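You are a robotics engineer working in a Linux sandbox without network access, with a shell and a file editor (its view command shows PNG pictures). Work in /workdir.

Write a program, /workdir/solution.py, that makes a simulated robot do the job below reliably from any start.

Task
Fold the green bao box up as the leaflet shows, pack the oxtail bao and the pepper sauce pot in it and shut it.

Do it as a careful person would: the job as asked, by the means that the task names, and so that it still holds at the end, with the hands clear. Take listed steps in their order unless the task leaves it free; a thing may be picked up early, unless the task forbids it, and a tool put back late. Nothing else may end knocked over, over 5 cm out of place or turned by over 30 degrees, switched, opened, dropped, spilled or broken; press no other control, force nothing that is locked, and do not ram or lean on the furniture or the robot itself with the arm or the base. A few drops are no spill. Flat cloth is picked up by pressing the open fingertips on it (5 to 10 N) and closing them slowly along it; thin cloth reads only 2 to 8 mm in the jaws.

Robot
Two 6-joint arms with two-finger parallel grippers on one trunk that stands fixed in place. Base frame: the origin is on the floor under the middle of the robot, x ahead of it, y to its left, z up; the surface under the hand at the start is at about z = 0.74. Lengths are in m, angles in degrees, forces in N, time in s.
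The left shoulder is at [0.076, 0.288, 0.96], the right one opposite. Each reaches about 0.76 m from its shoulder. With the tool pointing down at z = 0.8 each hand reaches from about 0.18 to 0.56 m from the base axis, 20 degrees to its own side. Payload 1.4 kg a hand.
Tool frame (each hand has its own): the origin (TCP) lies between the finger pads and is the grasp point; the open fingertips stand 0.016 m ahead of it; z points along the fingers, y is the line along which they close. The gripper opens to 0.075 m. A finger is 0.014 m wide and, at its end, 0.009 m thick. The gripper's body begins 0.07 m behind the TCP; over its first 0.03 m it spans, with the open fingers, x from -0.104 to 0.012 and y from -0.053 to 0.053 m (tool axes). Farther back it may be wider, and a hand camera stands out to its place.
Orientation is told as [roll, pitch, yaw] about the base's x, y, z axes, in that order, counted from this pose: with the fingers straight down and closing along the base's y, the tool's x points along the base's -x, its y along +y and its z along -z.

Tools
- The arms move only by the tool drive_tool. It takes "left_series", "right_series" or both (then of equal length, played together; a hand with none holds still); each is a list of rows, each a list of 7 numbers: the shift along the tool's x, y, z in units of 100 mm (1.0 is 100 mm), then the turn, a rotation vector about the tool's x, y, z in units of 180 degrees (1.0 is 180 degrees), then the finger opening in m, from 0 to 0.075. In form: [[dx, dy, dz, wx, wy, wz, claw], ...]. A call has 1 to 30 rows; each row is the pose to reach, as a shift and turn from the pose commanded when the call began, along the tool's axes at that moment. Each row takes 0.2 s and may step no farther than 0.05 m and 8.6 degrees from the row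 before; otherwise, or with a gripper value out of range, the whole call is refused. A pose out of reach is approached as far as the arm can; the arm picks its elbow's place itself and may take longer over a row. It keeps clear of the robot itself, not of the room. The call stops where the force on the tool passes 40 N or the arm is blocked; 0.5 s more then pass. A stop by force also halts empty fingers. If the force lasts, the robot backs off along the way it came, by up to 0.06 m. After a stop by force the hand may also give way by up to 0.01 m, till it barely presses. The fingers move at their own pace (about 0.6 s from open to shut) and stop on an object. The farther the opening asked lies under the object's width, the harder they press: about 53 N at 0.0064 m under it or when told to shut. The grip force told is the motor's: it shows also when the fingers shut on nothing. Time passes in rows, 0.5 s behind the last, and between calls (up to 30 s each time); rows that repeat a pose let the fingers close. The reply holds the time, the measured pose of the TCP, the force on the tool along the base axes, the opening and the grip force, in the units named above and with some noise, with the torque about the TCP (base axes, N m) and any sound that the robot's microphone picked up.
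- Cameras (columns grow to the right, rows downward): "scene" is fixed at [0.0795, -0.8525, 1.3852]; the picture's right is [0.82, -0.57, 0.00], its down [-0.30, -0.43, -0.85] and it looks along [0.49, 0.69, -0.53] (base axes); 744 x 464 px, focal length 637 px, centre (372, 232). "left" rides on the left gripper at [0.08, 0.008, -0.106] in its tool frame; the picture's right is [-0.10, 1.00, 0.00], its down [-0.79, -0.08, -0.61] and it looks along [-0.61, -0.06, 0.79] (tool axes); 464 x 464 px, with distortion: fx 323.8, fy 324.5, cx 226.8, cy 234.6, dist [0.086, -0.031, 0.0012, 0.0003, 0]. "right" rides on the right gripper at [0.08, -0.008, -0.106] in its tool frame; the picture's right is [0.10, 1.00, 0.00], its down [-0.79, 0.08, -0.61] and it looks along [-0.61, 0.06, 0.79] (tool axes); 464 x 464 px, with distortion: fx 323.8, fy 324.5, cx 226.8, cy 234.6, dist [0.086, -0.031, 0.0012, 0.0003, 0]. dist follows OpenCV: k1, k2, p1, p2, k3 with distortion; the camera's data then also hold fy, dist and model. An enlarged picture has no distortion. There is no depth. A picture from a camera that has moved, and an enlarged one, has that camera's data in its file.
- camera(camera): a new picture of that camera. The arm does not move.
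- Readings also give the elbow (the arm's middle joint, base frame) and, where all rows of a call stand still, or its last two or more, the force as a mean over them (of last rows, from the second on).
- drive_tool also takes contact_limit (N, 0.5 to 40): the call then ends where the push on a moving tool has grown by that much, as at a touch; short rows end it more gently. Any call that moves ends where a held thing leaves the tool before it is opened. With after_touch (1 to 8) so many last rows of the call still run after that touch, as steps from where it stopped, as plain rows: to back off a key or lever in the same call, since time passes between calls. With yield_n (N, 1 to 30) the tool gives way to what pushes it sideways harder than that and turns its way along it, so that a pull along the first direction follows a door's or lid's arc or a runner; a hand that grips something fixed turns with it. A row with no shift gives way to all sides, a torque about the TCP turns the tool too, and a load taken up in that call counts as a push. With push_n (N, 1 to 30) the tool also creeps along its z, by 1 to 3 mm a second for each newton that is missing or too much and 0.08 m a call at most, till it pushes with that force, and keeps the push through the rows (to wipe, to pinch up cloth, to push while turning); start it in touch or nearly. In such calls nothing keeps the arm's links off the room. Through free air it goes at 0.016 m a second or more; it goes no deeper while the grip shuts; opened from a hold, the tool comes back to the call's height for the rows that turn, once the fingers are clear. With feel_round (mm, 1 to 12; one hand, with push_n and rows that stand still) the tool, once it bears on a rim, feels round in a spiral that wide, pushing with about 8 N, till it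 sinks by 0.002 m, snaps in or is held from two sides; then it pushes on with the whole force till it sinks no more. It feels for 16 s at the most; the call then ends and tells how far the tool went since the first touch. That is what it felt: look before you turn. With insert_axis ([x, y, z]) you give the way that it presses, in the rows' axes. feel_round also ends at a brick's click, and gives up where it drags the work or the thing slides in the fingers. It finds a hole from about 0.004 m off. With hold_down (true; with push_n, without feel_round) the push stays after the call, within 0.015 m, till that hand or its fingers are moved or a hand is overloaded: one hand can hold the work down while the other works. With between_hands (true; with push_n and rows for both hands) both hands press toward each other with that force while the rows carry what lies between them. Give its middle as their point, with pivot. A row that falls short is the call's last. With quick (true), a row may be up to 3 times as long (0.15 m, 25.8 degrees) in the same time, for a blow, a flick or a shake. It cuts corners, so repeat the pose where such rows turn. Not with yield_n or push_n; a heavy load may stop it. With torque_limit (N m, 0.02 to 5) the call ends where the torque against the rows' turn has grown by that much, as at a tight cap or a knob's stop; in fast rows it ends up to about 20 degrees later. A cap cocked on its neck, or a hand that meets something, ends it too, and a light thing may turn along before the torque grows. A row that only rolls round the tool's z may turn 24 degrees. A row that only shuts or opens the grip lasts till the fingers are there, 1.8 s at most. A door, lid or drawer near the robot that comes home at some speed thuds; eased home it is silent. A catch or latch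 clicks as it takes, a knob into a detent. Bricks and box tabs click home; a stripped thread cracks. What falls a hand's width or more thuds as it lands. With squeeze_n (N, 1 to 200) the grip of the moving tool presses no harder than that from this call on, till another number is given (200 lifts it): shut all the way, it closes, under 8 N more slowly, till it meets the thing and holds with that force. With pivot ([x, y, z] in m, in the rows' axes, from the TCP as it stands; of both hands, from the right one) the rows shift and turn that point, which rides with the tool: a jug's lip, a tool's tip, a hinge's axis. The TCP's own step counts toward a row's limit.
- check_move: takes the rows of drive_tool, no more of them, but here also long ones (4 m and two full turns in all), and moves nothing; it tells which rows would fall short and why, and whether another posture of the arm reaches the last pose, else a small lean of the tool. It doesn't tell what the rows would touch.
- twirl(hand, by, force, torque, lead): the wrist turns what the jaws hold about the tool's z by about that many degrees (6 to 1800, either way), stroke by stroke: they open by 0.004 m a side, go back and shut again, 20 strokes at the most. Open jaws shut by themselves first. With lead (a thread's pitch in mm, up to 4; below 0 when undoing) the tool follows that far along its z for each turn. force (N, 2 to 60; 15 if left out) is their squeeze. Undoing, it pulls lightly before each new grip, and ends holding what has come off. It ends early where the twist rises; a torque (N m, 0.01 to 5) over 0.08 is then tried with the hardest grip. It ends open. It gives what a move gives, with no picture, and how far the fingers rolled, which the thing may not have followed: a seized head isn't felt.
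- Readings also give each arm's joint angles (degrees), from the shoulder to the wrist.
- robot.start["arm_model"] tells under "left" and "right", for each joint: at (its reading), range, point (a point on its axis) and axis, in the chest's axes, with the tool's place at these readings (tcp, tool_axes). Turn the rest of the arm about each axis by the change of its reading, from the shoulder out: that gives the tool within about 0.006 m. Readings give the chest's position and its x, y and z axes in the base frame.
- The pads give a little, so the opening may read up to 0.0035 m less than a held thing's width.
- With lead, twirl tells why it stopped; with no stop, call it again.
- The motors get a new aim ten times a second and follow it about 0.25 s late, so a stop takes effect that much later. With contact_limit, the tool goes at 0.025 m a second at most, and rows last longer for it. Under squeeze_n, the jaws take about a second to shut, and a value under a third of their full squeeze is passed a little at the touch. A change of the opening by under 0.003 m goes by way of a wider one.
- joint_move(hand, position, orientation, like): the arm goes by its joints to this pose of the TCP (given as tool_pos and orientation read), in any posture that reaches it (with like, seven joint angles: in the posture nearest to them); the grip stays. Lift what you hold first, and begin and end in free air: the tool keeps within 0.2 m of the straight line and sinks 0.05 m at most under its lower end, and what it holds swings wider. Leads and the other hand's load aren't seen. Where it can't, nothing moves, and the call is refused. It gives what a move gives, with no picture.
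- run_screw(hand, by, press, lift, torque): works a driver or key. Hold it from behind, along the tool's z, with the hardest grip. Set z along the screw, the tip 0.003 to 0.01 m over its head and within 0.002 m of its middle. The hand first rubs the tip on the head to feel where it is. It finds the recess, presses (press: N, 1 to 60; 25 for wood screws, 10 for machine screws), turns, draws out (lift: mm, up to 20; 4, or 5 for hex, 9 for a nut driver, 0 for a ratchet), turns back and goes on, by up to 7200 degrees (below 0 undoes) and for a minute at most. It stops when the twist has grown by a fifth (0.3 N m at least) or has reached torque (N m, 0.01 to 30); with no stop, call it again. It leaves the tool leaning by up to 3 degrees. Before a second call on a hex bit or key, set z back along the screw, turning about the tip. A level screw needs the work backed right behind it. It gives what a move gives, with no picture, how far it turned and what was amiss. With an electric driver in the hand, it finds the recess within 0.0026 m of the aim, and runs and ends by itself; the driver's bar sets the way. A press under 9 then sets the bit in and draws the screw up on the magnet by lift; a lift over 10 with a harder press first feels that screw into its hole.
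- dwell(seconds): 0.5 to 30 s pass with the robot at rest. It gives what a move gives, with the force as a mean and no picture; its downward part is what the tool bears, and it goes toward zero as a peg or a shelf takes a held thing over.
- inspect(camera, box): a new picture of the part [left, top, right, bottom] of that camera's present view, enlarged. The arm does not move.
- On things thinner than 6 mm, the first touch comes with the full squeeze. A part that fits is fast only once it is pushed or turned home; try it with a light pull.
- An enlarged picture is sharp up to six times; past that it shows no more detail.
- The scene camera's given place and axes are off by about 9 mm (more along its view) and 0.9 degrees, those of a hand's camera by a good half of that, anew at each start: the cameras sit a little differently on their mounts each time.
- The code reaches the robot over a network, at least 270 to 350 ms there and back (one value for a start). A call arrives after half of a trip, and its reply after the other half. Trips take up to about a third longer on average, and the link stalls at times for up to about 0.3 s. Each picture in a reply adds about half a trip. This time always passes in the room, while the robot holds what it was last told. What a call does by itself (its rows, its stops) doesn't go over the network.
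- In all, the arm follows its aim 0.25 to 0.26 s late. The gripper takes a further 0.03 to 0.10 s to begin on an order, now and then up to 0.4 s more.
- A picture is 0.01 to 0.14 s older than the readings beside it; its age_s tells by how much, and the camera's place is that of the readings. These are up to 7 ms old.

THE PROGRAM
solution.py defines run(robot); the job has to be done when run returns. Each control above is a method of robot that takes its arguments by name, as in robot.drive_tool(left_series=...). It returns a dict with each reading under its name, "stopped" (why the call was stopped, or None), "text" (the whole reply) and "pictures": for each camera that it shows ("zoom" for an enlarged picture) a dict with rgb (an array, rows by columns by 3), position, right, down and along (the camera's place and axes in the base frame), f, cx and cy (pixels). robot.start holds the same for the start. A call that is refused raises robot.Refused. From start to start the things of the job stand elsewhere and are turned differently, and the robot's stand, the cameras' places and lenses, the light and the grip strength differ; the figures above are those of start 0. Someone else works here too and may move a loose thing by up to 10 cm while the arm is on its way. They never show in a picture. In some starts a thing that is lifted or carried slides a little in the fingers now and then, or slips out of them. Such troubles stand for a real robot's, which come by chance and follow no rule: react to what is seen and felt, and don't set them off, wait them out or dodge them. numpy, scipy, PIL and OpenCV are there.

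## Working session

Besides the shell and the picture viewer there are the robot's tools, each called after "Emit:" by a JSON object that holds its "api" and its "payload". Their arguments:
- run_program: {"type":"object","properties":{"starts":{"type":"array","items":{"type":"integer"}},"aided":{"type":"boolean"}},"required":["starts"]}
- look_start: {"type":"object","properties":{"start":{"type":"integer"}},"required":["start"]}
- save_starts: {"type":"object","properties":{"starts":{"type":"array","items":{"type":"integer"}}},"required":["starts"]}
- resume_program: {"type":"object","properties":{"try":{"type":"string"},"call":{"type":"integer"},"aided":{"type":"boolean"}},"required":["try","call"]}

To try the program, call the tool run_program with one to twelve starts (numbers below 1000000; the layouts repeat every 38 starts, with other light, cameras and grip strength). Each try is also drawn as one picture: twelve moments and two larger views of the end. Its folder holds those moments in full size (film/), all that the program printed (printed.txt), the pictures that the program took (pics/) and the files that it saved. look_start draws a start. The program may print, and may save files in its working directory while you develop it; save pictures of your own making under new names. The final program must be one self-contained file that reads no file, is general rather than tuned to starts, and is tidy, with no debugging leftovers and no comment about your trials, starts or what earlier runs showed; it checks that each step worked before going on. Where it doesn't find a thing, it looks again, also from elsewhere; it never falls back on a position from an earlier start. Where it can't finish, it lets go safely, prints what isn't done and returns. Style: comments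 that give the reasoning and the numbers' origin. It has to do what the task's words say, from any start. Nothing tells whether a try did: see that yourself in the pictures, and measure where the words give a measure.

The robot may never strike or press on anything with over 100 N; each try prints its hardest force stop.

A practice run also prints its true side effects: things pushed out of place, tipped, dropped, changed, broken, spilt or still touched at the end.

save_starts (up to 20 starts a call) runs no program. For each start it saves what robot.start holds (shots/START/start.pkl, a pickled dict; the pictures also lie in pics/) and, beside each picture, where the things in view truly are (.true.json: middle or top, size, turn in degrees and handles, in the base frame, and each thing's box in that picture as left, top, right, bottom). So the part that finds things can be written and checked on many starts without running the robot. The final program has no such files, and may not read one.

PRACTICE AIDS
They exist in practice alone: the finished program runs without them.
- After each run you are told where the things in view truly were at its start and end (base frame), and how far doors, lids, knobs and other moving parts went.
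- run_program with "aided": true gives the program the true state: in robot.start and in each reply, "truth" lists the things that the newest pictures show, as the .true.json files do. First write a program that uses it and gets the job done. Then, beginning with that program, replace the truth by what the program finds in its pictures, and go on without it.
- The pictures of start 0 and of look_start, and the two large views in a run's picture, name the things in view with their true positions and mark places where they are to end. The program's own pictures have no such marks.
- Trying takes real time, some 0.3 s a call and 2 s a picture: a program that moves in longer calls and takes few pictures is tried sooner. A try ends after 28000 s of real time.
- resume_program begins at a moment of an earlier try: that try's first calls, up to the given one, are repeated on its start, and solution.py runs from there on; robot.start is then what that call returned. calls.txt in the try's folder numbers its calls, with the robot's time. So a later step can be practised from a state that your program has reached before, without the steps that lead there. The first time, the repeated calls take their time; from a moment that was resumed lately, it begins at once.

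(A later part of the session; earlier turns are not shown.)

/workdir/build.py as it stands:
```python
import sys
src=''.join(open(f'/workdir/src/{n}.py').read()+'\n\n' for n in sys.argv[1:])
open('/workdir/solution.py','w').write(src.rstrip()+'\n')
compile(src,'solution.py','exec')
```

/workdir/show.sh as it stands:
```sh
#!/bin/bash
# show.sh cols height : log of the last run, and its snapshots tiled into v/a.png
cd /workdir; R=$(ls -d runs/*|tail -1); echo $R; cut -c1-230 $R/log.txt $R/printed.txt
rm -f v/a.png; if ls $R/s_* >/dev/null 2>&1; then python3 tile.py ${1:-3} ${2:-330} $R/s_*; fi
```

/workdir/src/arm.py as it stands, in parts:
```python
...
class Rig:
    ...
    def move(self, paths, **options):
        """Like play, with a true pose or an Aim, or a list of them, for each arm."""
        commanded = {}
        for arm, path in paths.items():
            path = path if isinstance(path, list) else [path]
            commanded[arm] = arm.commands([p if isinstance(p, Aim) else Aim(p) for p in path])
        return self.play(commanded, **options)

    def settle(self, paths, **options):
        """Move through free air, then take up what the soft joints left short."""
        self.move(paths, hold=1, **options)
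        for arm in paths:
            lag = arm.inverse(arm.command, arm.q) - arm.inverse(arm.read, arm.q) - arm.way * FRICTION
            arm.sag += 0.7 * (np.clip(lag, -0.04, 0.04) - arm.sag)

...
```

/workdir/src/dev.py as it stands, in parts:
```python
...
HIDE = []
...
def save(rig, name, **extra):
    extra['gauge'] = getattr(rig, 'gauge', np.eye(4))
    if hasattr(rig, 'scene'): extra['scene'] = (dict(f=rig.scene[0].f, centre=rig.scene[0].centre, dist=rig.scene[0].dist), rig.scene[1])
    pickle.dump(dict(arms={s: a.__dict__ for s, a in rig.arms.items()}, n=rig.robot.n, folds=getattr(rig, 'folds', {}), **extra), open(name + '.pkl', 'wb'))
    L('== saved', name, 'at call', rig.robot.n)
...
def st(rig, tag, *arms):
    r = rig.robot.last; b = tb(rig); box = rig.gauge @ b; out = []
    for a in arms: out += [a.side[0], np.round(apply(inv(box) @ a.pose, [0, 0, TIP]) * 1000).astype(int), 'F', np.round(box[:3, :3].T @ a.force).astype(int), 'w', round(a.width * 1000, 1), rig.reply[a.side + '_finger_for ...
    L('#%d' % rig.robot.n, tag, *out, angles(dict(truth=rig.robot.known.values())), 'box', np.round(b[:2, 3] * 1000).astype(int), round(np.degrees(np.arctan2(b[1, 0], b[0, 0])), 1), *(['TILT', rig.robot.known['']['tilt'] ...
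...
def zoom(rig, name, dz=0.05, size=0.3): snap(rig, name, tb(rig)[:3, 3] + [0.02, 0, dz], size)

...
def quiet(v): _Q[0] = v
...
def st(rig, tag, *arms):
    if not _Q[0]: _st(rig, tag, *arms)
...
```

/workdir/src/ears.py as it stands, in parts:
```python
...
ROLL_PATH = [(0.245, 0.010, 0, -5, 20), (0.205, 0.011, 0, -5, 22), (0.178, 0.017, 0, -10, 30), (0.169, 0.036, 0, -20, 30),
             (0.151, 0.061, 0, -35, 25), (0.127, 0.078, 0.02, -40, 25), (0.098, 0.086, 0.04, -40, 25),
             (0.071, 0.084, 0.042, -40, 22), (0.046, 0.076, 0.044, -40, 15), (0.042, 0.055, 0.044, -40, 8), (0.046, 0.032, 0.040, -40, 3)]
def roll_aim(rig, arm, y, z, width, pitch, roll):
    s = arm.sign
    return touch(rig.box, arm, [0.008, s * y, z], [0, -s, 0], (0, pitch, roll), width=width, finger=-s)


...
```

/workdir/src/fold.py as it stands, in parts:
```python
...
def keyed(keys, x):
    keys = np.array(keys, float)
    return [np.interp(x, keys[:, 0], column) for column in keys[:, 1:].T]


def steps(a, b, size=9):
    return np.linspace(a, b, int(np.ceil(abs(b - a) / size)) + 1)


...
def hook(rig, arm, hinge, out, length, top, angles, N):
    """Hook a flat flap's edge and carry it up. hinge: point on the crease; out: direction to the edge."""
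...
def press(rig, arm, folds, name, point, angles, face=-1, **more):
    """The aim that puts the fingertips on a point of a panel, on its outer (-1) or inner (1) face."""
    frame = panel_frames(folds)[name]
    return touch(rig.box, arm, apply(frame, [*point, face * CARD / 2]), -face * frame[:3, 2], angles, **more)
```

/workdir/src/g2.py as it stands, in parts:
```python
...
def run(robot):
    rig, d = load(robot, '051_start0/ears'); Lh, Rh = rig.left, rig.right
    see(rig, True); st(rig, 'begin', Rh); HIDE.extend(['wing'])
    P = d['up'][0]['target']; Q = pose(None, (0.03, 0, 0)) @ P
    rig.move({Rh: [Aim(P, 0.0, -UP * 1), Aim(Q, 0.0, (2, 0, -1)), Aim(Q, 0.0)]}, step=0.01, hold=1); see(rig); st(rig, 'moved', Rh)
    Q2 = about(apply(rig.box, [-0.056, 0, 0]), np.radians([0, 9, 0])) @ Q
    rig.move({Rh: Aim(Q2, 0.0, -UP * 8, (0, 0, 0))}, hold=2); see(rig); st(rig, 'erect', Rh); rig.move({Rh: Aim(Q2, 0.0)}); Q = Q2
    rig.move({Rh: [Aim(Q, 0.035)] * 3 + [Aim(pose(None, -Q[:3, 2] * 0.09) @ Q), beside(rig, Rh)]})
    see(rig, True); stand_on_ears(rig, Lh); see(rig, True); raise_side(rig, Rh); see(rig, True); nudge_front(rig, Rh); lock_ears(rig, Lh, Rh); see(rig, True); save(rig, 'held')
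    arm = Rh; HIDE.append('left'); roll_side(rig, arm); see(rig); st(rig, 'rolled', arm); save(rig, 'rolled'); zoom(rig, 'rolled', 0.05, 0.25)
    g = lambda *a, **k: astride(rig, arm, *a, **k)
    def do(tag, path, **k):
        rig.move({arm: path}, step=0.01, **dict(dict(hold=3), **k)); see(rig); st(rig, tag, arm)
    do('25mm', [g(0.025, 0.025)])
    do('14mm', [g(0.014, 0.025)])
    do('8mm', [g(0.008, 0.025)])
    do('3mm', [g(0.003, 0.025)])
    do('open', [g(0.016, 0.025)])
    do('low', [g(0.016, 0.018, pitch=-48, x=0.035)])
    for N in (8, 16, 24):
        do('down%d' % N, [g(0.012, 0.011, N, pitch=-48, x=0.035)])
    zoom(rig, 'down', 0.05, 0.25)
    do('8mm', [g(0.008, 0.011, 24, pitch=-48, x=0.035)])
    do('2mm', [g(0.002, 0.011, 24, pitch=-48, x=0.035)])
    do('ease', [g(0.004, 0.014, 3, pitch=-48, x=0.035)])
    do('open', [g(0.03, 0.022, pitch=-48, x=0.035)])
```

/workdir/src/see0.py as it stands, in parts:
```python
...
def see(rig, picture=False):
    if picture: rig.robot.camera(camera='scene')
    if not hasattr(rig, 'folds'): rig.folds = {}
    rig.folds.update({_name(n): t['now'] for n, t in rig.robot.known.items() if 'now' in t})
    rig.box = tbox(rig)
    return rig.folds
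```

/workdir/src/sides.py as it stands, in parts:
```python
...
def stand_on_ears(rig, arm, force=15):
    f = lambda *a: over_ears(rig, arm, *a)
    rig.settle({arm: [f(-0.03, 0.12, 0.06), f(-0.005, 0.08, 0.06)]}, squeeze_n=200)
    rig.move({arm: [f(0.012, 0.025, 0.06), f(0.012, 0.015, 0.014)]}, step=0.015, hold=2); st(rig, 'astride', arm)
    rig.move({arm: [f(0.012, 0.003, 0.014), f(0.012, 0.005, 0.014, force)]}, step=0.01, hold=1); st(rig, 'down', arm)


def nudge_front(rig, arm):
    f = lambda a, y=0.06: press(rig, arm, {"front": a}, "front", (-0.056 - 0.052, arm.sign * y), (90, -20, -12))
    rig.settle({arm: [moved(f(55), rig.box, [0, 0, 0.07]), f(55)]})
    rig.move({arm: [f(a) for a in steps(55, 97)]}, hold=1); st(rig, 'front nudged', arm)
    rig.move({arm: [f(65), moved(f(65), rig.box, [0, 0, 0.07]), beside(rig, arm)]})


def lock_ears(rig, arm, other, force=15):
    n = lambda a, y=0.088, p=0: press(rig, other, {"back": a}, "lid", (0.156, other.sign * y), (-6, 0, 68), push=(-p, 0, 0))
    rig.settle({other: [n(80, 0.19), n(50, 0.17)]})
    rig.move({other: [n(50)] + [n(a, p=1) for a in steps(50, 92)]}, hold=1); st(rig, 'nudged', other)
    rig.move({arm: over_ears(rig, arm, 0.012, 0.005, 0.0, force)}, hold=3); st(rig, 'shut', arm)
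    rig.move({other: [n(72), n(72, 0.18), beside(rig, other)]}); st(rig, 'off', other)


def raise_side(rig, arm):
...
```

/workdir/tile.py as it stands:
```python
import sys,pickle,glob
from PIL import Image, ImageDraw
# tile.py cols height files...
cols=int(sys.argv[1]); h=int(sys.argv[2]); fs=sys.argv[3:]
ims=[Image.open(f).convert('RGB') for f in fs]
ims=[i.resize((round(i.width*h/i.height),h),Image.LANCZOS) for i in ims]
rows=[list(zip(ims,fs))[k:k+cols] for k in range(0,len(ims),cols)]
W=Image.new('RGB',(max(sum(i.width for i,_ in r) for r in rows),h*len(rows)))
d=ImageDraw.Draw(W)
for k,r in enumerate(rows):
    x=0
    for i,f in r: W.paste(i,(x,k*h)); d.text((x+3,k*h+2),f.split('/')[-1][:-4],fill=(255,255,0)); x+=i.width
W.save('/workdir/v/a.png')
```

Emit:
{"api": "resume_program", "payload": {"try": "051_start0", "call": 236, "aided": true}}

```text
start 0: the program ran to its end; ended at 651 s after 51 calls; force stops 0; side effects: bao box is still touched; bao box right front ear is still touched; bao box left front ear is still touched; bao box left back ear is still touched; bao box left side is still touched; picture: runs/062_start0/film.png
truly, at the start (base frame, m): green bao box middle [0.37, -0.074, 0.741], turned -84.0 degrees; oxtail bao middle [0.436, 0.278, 0.761], turned 51.0 degrees; green bao box inside top [0.374, -0.074, 0.742], turned -84.0 degrees; pepper sauce pot middle [0.504, -0.331, 0.756], turned -177.0 degrees; green bao box left wall top middle [0.354, 0.085, 0.741], turned to 0.0 degrees (shut 90.0, open 0.0); green bao box left outer wall middle [0.358, 0.049, 0.741], turned to -0.0 degrees (shut 90.0, open 0.0); green bao box left inner wall middle [0.351, 0.12, 0.741], turned to 0.0 degrees (shut 90.0,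 open 0.0); green bao box left front ear middle [0.272, 0.029, 0.741], turned to -0.0 degrees (shut 90.0, open 0.0); green bao box left back ear middle [0.446, 0.047, 0.741], turned to 0.0 degrees (shut 90.0, open 0.0); green bao box right wall top middle [0.387, -0.234, 0.741], turned to 0.0 degrees (shut 90.0, open 0.0); green bao box right inner wall middle [0.39, -0.269, 0.741], turned to 0.0 degrees (shut 90.0, open 0.0); green bao box right outer wall middle [0.383, -0.198, 0.741], turned to -0.0 degrees (shut 90.0, open 0.0); green bao box right front ear middle [0.294, -0.196, 0.741], turned to -0.0 degrees (shut 90.0, open 0.0); green bao box front wall middle [0.282, -0.083, 0.741], turned to 0.0 degrees (shut 90.0, open 0.0); green bao box right back ear middle [0.469, -0.178, 0.741], turned to 0.0 degrees (shut 90.0, open 0.0); green bao box back wall middle [0.46, -0.065, 0.741], turned to -0.0 degrees (shut 90.0, open 0.0)
truly, at the end (base frame, m): green bao box middle [0.407, -0.006, 0.741], turned -89.0 degrees; green bao box inside top [0.411, -0.006, 0.742], turned -89.0 degrees; pepper sauce pot middle [0.362, -0.425, 0.756], turned -177.0 degrees; green bao box left back ear middle [0.437, 0.083, 0.773], turned to 89.5 degrees (shut 90.0, open 0.0); green bao box left front ear middle [0.372, 0.082, 0.775], turned to 89.6 degrees (shut 90.0, open 0.0); green bao box left outer wall middle [0.405, 0.118, 0.741], turned to 0.0 degrees (shut 90.0, open 0.0); green bao box right back ear middle [0.466, -0.118, 0.773], turned to -0.3 degrees (shut 90.0, open 0.0); green bao box right front ear middle [0.375, -0.096, 0.775], turned to 87.0 degrees (shut 90.0, open 0.0); green bao box right outer wall middle [0.409, -0.131, 0.742], turned to 1.9 degrees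 (shut 90.0, open 0.0); green bao box left wall top middle [0.405, 0.154, 0.741], turned to -0.1 degrees (shut 90.0, open 0.0); green bao box back wall middle [0.463, -0.005, 0.775], turned to 89.8 degrees (shut 90.0, open 0.0); green bao box right wall top middle [0.41, -0.166, 0.744], turned to 7.2 degrees (shut 90.0, open 0.0); green bao box right lid wing middle [0.467, -0.113, 0.864], turned to -0.4 degrees (shut 90.0, open 0.0); green bao box right inner wall middle [0.41, -0.186, 0.772], turned to 48.8 degrees (shut 90.0, open 0.0); green bao box left inner wall middle [0.404, 0.189, 0.741], turned to 0.1 degrees (shut 90.0, open 0.0); green bao box front wall middle [0.349, -0.007, 0.774], turned to 85.6 degrees (shut 90.0, open 0.0)
truly, parts that move: green bao box left wall top turns from 90 (shut) to 0 (open) degrees: 0 at the start, -0.1 to 0 on the way, -0.1 at the end; green bao box left outer wall turns from 90 (shut) to 0 (open) degrees: -0 at the start, -0 to 0.2 on the way, 0 at the end; green bao box left inner wall turns from 90 (shut) to 0 (open) degrees: 0 at the start, 0 to 0.1 on the way, 0.1 at the end; green bao box left front ear turns from 90 (shut) to 0 (open) degrees: -0 at the start, -0 to 89.8 on the way, 89.6 at the end; green bao box left back ear turns from 90 (shut) to 0 (open) degrees: 0 at the start, 0 to 89.7 on the way, 89.5 at the end; green bao box right wall top turns from 90 (shut) to 0 (open) degrees: 0 at the start, 0 to 21.7 on the way, 7.2 at the end; green bao box right inner wall turns from 90 (shut) to 0 (open) degrees: 0 at the start, 0 to 99.4 on the way, 48.8 at the end; green bao box right outer wall turns from 90 (shut) to 0 (open) degrees: -0 at the start, -0 to 58.5 on the way, 1.9 at the end
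```

```bash
cd /workdir; ./show.sh 2 450
```

```text
runs/062_start0
resume left off by [0.0004, 0.3455]
resume right off by [0.0014, 0.4178]
#237 begin r [-63, -58, 38] F [0, -1, 18] w 1.3 53.1 bw=85 fw=84 lfe=89 llw=3 rbe=72 rfe=88 box [378, -9] 0.0
#238 moved r [-61, -55, 42] F [0, 0, -1] w 1.3 52.9 bw=82 fw=83 lfe=89 rbe=72 rfe=88 box [408, -7] 1.1
#239 erect r [-55, -57, 40] F [-2, 0, 8] w 1.3 53.4 bw=82 fw=92 lfe=89 rbe=72 rfe=88 box [406, -7] 1.4
#244 astride l [11, 89, 14] F [-1, 0, 1] w 14.6 0.1 bw=81 fw=85 lbe=83 lfe=89 rbe=72 rfe=88 box [406, -5] 1.4
#245 down l [8, 88, 4] F [-1, 0, 16] w 14.6 0.1 bw=81 fw=85 lbe=83 lfe=89 rbe=72 rfe=88 box [407, -6] 1.4
#250 caught r [3, -233, 15] F [1, -3, 0] w 0.0 40.9 bw=81 fw=85 lbe=83 lfe=89 rbe=72 rfe=88 riw=3 row=3 rwt=3 box [407, -6] 1.3
#251 carried r [2, -180, 66] F [-1, -2, 1] w 0.0 40.7 bw=81 fw=85 lbe=83 lfe=89 rbe=72 rfe=88 riw=59 rwt=22 box [407, -6] 1.3
#252 let go r [4, -235, 65] F [2, 0, 0] w 0.0 41.2 bw=81 fw=85 lbe=83 lfe=89 rbe=72 rfe=88 riw=27 rwt=6 box [407, -6] 1.3
#254 raised r [18, -115, 68] F [-2, -1, 2] w 40.2 0.1 bw=75 fw=85 lbe=83 lfe=89 rbe=79 rfe=88 riw=88 row=58 rwt=21 box [407, -6] 1.3
#255 left r [-11, -214, 132] F [-2, 1, -1] w 0.2 40.9 bw=75 fw=85 lbe=83 lfe=89 rbe=79 rfe=88 riw=44 row=26 rwt=9 box [407, -6] 1.3
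#258 front nudged r [-63, -61, 49] F [-1, -1, 0] w 0.2 40.4 bw=75 fw=92 lbe=83 lfe=89 rbe=73 rfe=88 riw=44 row=26 rwt=9 box [407, -6] 1.3
#261 nudged r [61, -88, 101] F [2, 0, -1] w 0.2 40.8 bw=90 fw=85 lbe=84 lfe=89 l=2 rbe=70 rfe=88 riw=44 row=26 rwt=9 box [407, -6] 1.4
#262 shut l [9, 90, 4] F [-5, 3, 18] w 1.0 52.4 bw=90 fw=86 lbe=90 lfe=90 l=2 rbe=71 rfe=88 riw=44 row=26 rwt=9 box [406, -6] 0.6
#263 off r [-4, -213, 134] F [2, -2, -1] w 0.2 40.8 bw=90 fw=86 lbe=90 lfe=90 rbe=71 rfe=88 riw=44 row=6 rwt=9 box [406, -6] 0.6
== saved held at call 264
#266 roll 0 r [11, -175, 53] F [1, -3, 0] w 5.0 10.3 bw=90 fw=86 rbe=71 rfe=88 riw=58 row=3 rwt=9 box [406, -6] 1.0
#267 roll 1 r [12, -148, 70] F [2, -1, 0] w 19.9 0.1 bw=90 fw=86 rbe=71 rfe=88 riw=74 row=6 rwt=9 box [406, -6] 1.0
#268 roll 2 r [16, -127, 78] F [0, -1, 0] w 40.2 0.3 bw=90 fw=86 rbe=71 rfe=88 riw=83 row=6 rwt=9 box [406, -6] 1.0
#269 roll 3 r [17, -99, 77] F [-1, -1, 1] w 41.8 0.1 bw=90 fw=86 rbe=71 rfe=88 riw=99 row=6 rwt=9 box [406, -6] 1.0
#270 roll 4 r [14, -74, 72] F [-1, 0, 0] w 44.0 0.0 bw=90 fw=86 rbe=71 rfe=88 riw=51 row=6 rwt=9 box [407, -6] 1.0
#271 roll 5 r [13, -74, 59] F [-6, -3, 5] w 43.9 0.4 bw=90 fw=86 rbe=71 rfe=88 riw=51 row=6 rwt=9 box [407, -6] 1.0
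#272 roll 6 r [17, -74, 53] F [-10, -5, 13] w 40.1 0.6 bw=90 fw=86 rbe=73 rfe=88 riw=50 row=6 rwt=9 box [407, -6] 1.2
#272 rolled r [17, -74, 53] F [-10, -5, 13] w 40.1 0.6 bw=90 fw=86 rbe=73 rfe=88 riw=50 row=6 rwt=9 box [407, -6] 1.2
== saved rolled at call 272
#274 25mm r [18, -74, 36] F [-1, -1, 3] w 25.3 0.1 bw=90 fw=86 rbe=67 rfe=91 riw=50 row=5 rwt=9 box [407, -6] 1.4
#275 14mm r [20, -79, 34] F [0, 1, 1] w 13.9 0.1 bw=90 fw=86 rbe=67 rfe=92 riw=50 row=5 rwt=9 box [407, -6] 1.4
#276 8mm r [21, -82, 34] F [2, 1, 1] w 8.2 0.0 bw=90 fw=86 rbe=67 rfe=92 riw=50 row=5 rwt=9 box [407, -6] 1.2
#277 3mm r [21, -82, 34] F [2, 1, 1] w 2.3 0.0 bw=90 fw=86 rbe=65 rfe=95 riw=50 row=4 rwt=9 box [407, -6] 1.2
#278 open r [19, -79, 34] F [1, -2, 3] w 16.2 0.2 bw=90 fw=86 rbe=58 rfe=88 riw=50 row=3 rwt=9 box [407, -6] 1.2
#279 low r [38, -77, 24] F [-2, 0, 3] w 16.2 0.0 bw=90 fw=86 rbe=42 rfe=93 riw=49 row=2 rwt=9 box [407, -6] 1.2
#280 down8 r [43, -79, 20] F [-1, 1, 9] w 12.0 0.0 bw=90 fw=86 rbe=12 rfe=94 riw=49 row=2 rwt=9 box [407, -6] 1.0
#281 down16 r [43, -81, 17] F [0, 1, 15] w 12.0 0.1 bw=90 fw=86 rbe=7 rfe=94 riw=49 row=2 rwt=9 box [407, -6] 1.0
#282 down24 r [40, -83, 14] F [-2, 1, 23] w 12.0 0.0 bw=90 fw=86 rbe=5 rfe=94 riw=49 row=2 rwt=9 box [407, -6] 1.0
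#284 8mm r [41, -83, 14] F [-1, 1, 20] w 8.1 0.0 bw=90 fw=86 rfe=96 riw=49 row=2 rwt=9 box [407, -6] 1.0
#285 2mm r [40, -83, 13] F [0, 2, 19] w 2.6 0.0 bw=90 fw=86 rfe=98 riw=49 row=2 rwt=9 box [407, -6] 1.0
#286 ease r [44, -81, 19] F [2, 1, 1] w 3.1 0.2 bw=90 fw=86 rfe=96 riw=49 row=2 rwt=9 box [407, -6] 1.0
#287 open r [36, -76, 22] F [0, -1, -2] w 30.0 0.1 bw=90 fw=86 rfe=87 riw=49 row=2 rwt=9 box [407, -6] 1.0
```

```bash
cd /workdir
cat >> src/sides.py <<'E'


def on_outer(rig, arm, a, r=0.055, width=0.0, **more):
    name = arm.side + " outer"
    angles = keyed([(15, 0, -10, 35), (45, 0, -20, 35), (90, 0, -30, 30)], a)
    return press(rig, arm, {name: a}, name, (0.005, arm.sign * (0.0907 + r)), angles, **more)


def roll_side(rig, arm):
    s = arm.sign
    hook(rig, arm, np.array([0.0, s * 0.160, 0]), (0, s, 0), 0.0674, 68, (0, -5, -6), 4)
    aims = [roll_aim(rig, arm, *k) for k in ROLL_PATH]
    rig.settle({arm: aims[0]})
    rig.move({arm: aims[1:5]}, step=0.012, hold=1); st(rig, 'lifted', arm)
    rig.move({arm: [roll_aim(rig, arm, 0.18, 0.045, 0, -20, 30), roll_aim(rig, arm, 0.19, 0.012, 0, -10, 35)]}, hold=1); st(rig, 'let go', arm)
    rig.move({arm: on_outer(rig, arm, 14, 0.06)}, step=0.012); st(rig, 'under', arm)
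    rig.move({arm: [on_outer(rig, arm, a) for a in steps(20, 94)]}, hold=1); st(rig, 'up', arm)
    rig.move({arm: [on_outer(rig, arm, 70), roll_aim(rig, arm, 0.14, 0.06, 0.02, -35, 25)]}, hold=1); st(rig, 'back', arm)
    for k, aim in enumerate(aims[5:]):
        rig.move({arm: aim}, step=0.012); st(rig, 'roll %d' % k, arm)
E
sed -i 's/steps(50, 92)\]}, hold=1); st(rig, .nudged., other)/steps(50, 89)]}, hold=1); st(rig, "nudged", other)/' src/sides.py
python3 - <<'E'
s=open('/workdir/src/g2.py').read()
s=s.replace("stand_on_ears(rig, Lh); see(rig, True); raise_side(rig, Rh); see(rig, True); nudge_front(rig, Rh); lock_ears(rig, Lh, Rh);","stand_on_ears(rig, Rh); see(rig, True); lock_ears(rig, Rh, Lh);")
s=s.replace("arm = Rh; HIDE.append('left')","arm = Lh; HIDE.append('right')")
s=s.replace("save(rig, 'rolled'); zoom(rig, 'rolled', 0.05, 0.25)","save(rig, 'rolled')\n    if rig.folds['left outer'] < 80: return")
s=s.replace("    zoom(rig, 'down', 0.05, 0.25)\n","")
s=s.replace("    see(rig, True); st(rig, 'begin', Rh)","    see(rig, True); quiet(True)").replace("save(rig, 'held')","save(rig, 'held'); quiet(False); st(rig, 'held')")
open('/workdir/src/g2.py','w').write(s)
E
python3 build.py base model vision0 arm calib dev see0 fold move walls ears sides g2
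```

```text
(no output)
```

Emit:
{"api": "resume_program", "payload": {"try": "051_start0", "call": 236, "aided": true}}

```text
start 0: the program ran to its end; ended at 612 s after 33 calls; force stops 0; side effects: bao box is still touched; bao box right front ear is still touched; bao box right back ear is still touched; bao box right side is still touched; bao box left inner is still touched; picture: runs/063_start0/film.png
truly, at the start (base frame, m): green bao box middle [0.37, -0.074, 0.741], turned -84.0 degrees; oxtail bao middle [0.436, 0.278, 0.761], turned 51.0 degrees; green bao box inside top [0.374, -0.074, 0.742], turned -84.0 degrees; pepper sauce pot middle [0.504, -0.331, 0.756], turned -177.0 degrees; green bao box left wall top middle [0.354, 0.085, 0.741], turned to 0.0 degrees (shut 90.0, open 0.0); green bao box left outer wall middle [0.358, 0.049, 0.741], turned to -0.0 degrees (shut 90.0, open 0.0); green bao box left inner wall middle [0.351, 0.12, 0.741], turned to 0.0 degrees (shut 90.0, open 0.0); green bao box left front ear middle [0.272, 0.029, 0.741], turned to -0.0 degrees (shut 90.0, open 0.0); green bao box left back ear middle [0.446, 0.047, 0.741], turned to 0.0 degrees (shut 90.0, open 0.0); green bao box right wall top middle [0.387, -0.234, 0.741], turned to 0.0 degrees (shut 90.0, open 0.0); green bao box right inner wall middle [0.39, -0.269, 0.741], turned to 0.0 degrees (shut 90.0, open 0.0); green bao box right outer wall middle [0.383, -0.198, 0.741], turned to -0.0 degrees (shut 90.0, open 0.0); green bao box right front ear middle [0.294, -0.196, 0.741], turned to -0.0 degrees (shut 90.0, open 0.0); green bao box front wall middle [0.282, -0.083, 0.741], turned to 0.0 degrees (shut 90.0, open 0.0);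 green bao box right back ear middle [0.469, -0.178, 0.741], turned to 0.0 degrees (shut 90.0, open 0.0); green bao box back wall middle [0.46, -0.065, 0.741], turned to -0.0 degrees (shut 90.0, open 0.0)
truly, at the end (base frame, m): green bao box middle [0.411, -0.007, 0.741], turned -89.0 degrees; oxtail bao middle [0.418, 0.5, 0.761], turned 50.0 degrees; green bao box inside top [0.415, -0.007, 0.742], turned -89.0 degrees; pepper sauce pot middle [0.362, -0.425, 0.756], turned -177.0 degrees; green bao box right back ear middle [0.444, -0.096, 0.773], turned to 88.4 degrees (shut 90.0, open 0.0); green bao box left front ear middle [0.376, 0.08, 0.775], turned to 90.1 degrees (shut 90.0, open 0.0); green bao box right front ear middle [0.379, -0.097, 0.775], turned to 88.8 degrees (shut 90.0, open 0.0); green bao box left back ear middle [0.441, 0.081, 0.773], turned to 90.1 degrees (shut 90.0, open 0.0); green bao box right outer wall middle [0.413, -0.132, 0.741], turned to 0.0 degrees (shut 90.0, open 0.0); green bao box left inner wall middle [0.41, 0.116, 0.763], turned to 44.3 degrees (shut 90.0, open 0.0); green bao box left outer wall middle [0.41, 0.117, 0.745], turned to 7.6 degrees (shut 90.0, open 0.0); green bao box right wall top middle [0.414, -0.168, 0.741], turned to 0.1 degrees (shut 90.0, open 0.0); green bao box back wall middle [0.467, -0.006, 0.775], turned to 90.1 degrees (shut 90.0, open 0.0); green bao box front wall middle [0.353, -0.008, 0.774], turned to 85.3 degrees (shut 90.0, open 0.0); green bao box left lid wing middle [0.465, 0.101, 0.864], turned to 3.0 degrees (shut 90.0, open 0.0); green bao box right inner wall middle [0.415, -0.203, 0.741], turned to 0.1 degrees (shut 90.0, open 0.0)
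truly, parts that move: green bao box left wall top turns from 90 (shut) to 0 (open) degrees: 0 at the start, 0 to 0 on the way, 0 at the end; green bao box left outer wall turns from 90 (shut) to 0 (open) degrees: -0 at the start, -0 to 25.1 on the way, 7.6 at the end; green bao box left inner wall turns from 90 (shut) to 0 (open) degrees: 0 at the start, 0 to 50.2 on the way, 44.3 at the end; green bao box left front ear turns from 90 (shut) to 0 (open) degrees: -0 at the start, -0 to 90.1 on the way, 90.1 at the end; green bao box left back ear turns from 90 (shut) to 0 (open) degrees: 0 at the start, 0 to 90.1 on the way, 90.1 at the end; green bao box right wall top turns from 90 (shut) to 0 (open) degrees: 0 at the start, 0 to 0.1 on the way, 0.1 at the end; green bao box right inner wall turns from 90 (shut) to 0 (open) degrees: 0 at the start, 0 to 0.2 on the way, 0.1 at the end; green bao box right outer wall turns from 90 (shut) to 0 (open) degrees: -0 at the start, -0 to 0.4 on the way, 0 at the end
```

```bash
cd /workdir; ./show.sh 2 450
```

```text
runs/063_start0
resume left off by [0.0004, 0.3455]
resume right off by [0.0014, 0.4178]
== saved held at call 251
#251 held bw=91 fw=85 lbe=82 lfe=89 rbe=88 rfe=88 box [407, -3] 1.9
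#255 caught l [4, 233, 15] F [0, 3, 0] w 0.0 38.5 bw=91 fw=85 lbe=82 lfe=89 liw=4 low=3 box [407, -3] 1.9
#256 carried l [4, 198, 62] F [-4, 6, -1] w 0.0 38.9 bw=91 fw=85 lbe=82 lfe=89 liw=38 box [407, -3] 1.9
#257 let go l [4, 240, 62] F [1, 0, 0] w 0.0 39.3 bw=91 fw=85 lbe=82 lfe=89 liw=14 box [407, -3] 1.9
#259 lifted l [14, 166, 56] F [2, 1, -1] w 0.0 38.5 bw=91 fw=85 lbe=82 lfe=89 liw=50 low=13 box [407, -3] 2.2
#260 let go l [7, 203, 12] F [-1, 3, 4] w 0.0 39.1 bw=91 fw=85 lbe=82 lfe=89 liw=35 box [408, -3] 2.2
#261 under l [2, 168, 5] F [2, 4, -1] w 0.0 38.6 bw=91 fw=85 lbe=82 lfe=89 liw=47 low=3 box [408, -3] 1.9
#262 up l [4, 151, 33] F [-1, 10, 2] w 0.0 38.5 bw=90 fw=85 lbe=84 lfe=90 liw=23 low=25 box [411, -7] 0.8
#263 back l [6, 166, 51] F [1, 0, 0] w 19.6 0.0 bw=90 fw=85 lbe=84 lfe=89 liw=21 low=23 box [411, -8] 0.8
#264 roll 0 l [6, 150, 71] F [4, 1, -2] w 19.6 0.1 bw=90 fw=85 lbe=84 lfe=89 liw=27 low=23 box [411, -7] 0.8
#265 roll 1 l [10, 130, 76] F [2, 1, -1] w 39.9 0.0 bw=90 fw=85 lbe=84 lfe=89 liw=32 low=23 box [411, -7] 0.8
#266 roll 2 l [10, 105, 76] F [-1, 1, 1] w 41.8 0.5 bw=90 fw=85 lbe=83 lfe=89 liw=32 low=18 box [411, -7] 0.8
#267 roll 3 l [9, 82, 71] F [-1, 1, -1] w 43.8 0.7 bw=90 fw=85 lbe=83 lfe=89 liw=36 low=18 box [411, -7] 0.8
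#268 roll 4 l [10, 77, 56] F [-2, 1, 1] w 43.8 0.1 bw=90 fw=85 lbe=86 lfe=89 liw=40 low=15 box [411, -7] 0.8
#269 roll 5 l [8, 78, 36] F [-1, 2, 1] w 39.7 0.1 bw=90 fw=85 lbe=90 lfe=90 liw=44 low=8 box [411, -7] 1.0
#269 rolled l [8, 78, 36] F [-1, 2, 1] w 39.7 0.1 bw=90 fw=85 lbe=90 lfe=90 liw=44 low=8 box [411, -7] 1.0
== saved rolled at call 269
```

```bash
cd /workdir && ls && wc -l src/*.py
```

```text
body.py
build.py
clear.py
errmodel.py
fitcal.py
geo1.py
lag.py
layouts.py
offline.py
pics
plan1.py
plan2.py
plan3.py
plan4.py
plan5.py
plan6.py
reach.py
rect.py
runs
shots
show.sh
solution.py
src
start0
tables.py
tile.py
tips.py
v
  189 src/arm.py
   70 src/base.py
   78 src/calib.py
   92 src/dev.py
   19 src/e1.py
   23 src/e2.py
   16 src/e3.py
   18 src/e4.py
   26 src/e5.py
   28 src/e6.py
   32 src/e7.py
   23 src/e_cal.py
   19 src/e_tip.py
  114 src/ears.py
   20 src/f1.py
    8 src/f2.py
   32 src/f3.py
   26 src/f4.py
   65 src/fold.py
   35 src/g1.py
   27 src/g2.py
   30 src/g3.py
  124 src/model.py
   43 src/move.py
   11 src/see0.py
   66 src/sides.py
   25 src/vision0.py
   50 src/walls.py
 1309 total
```

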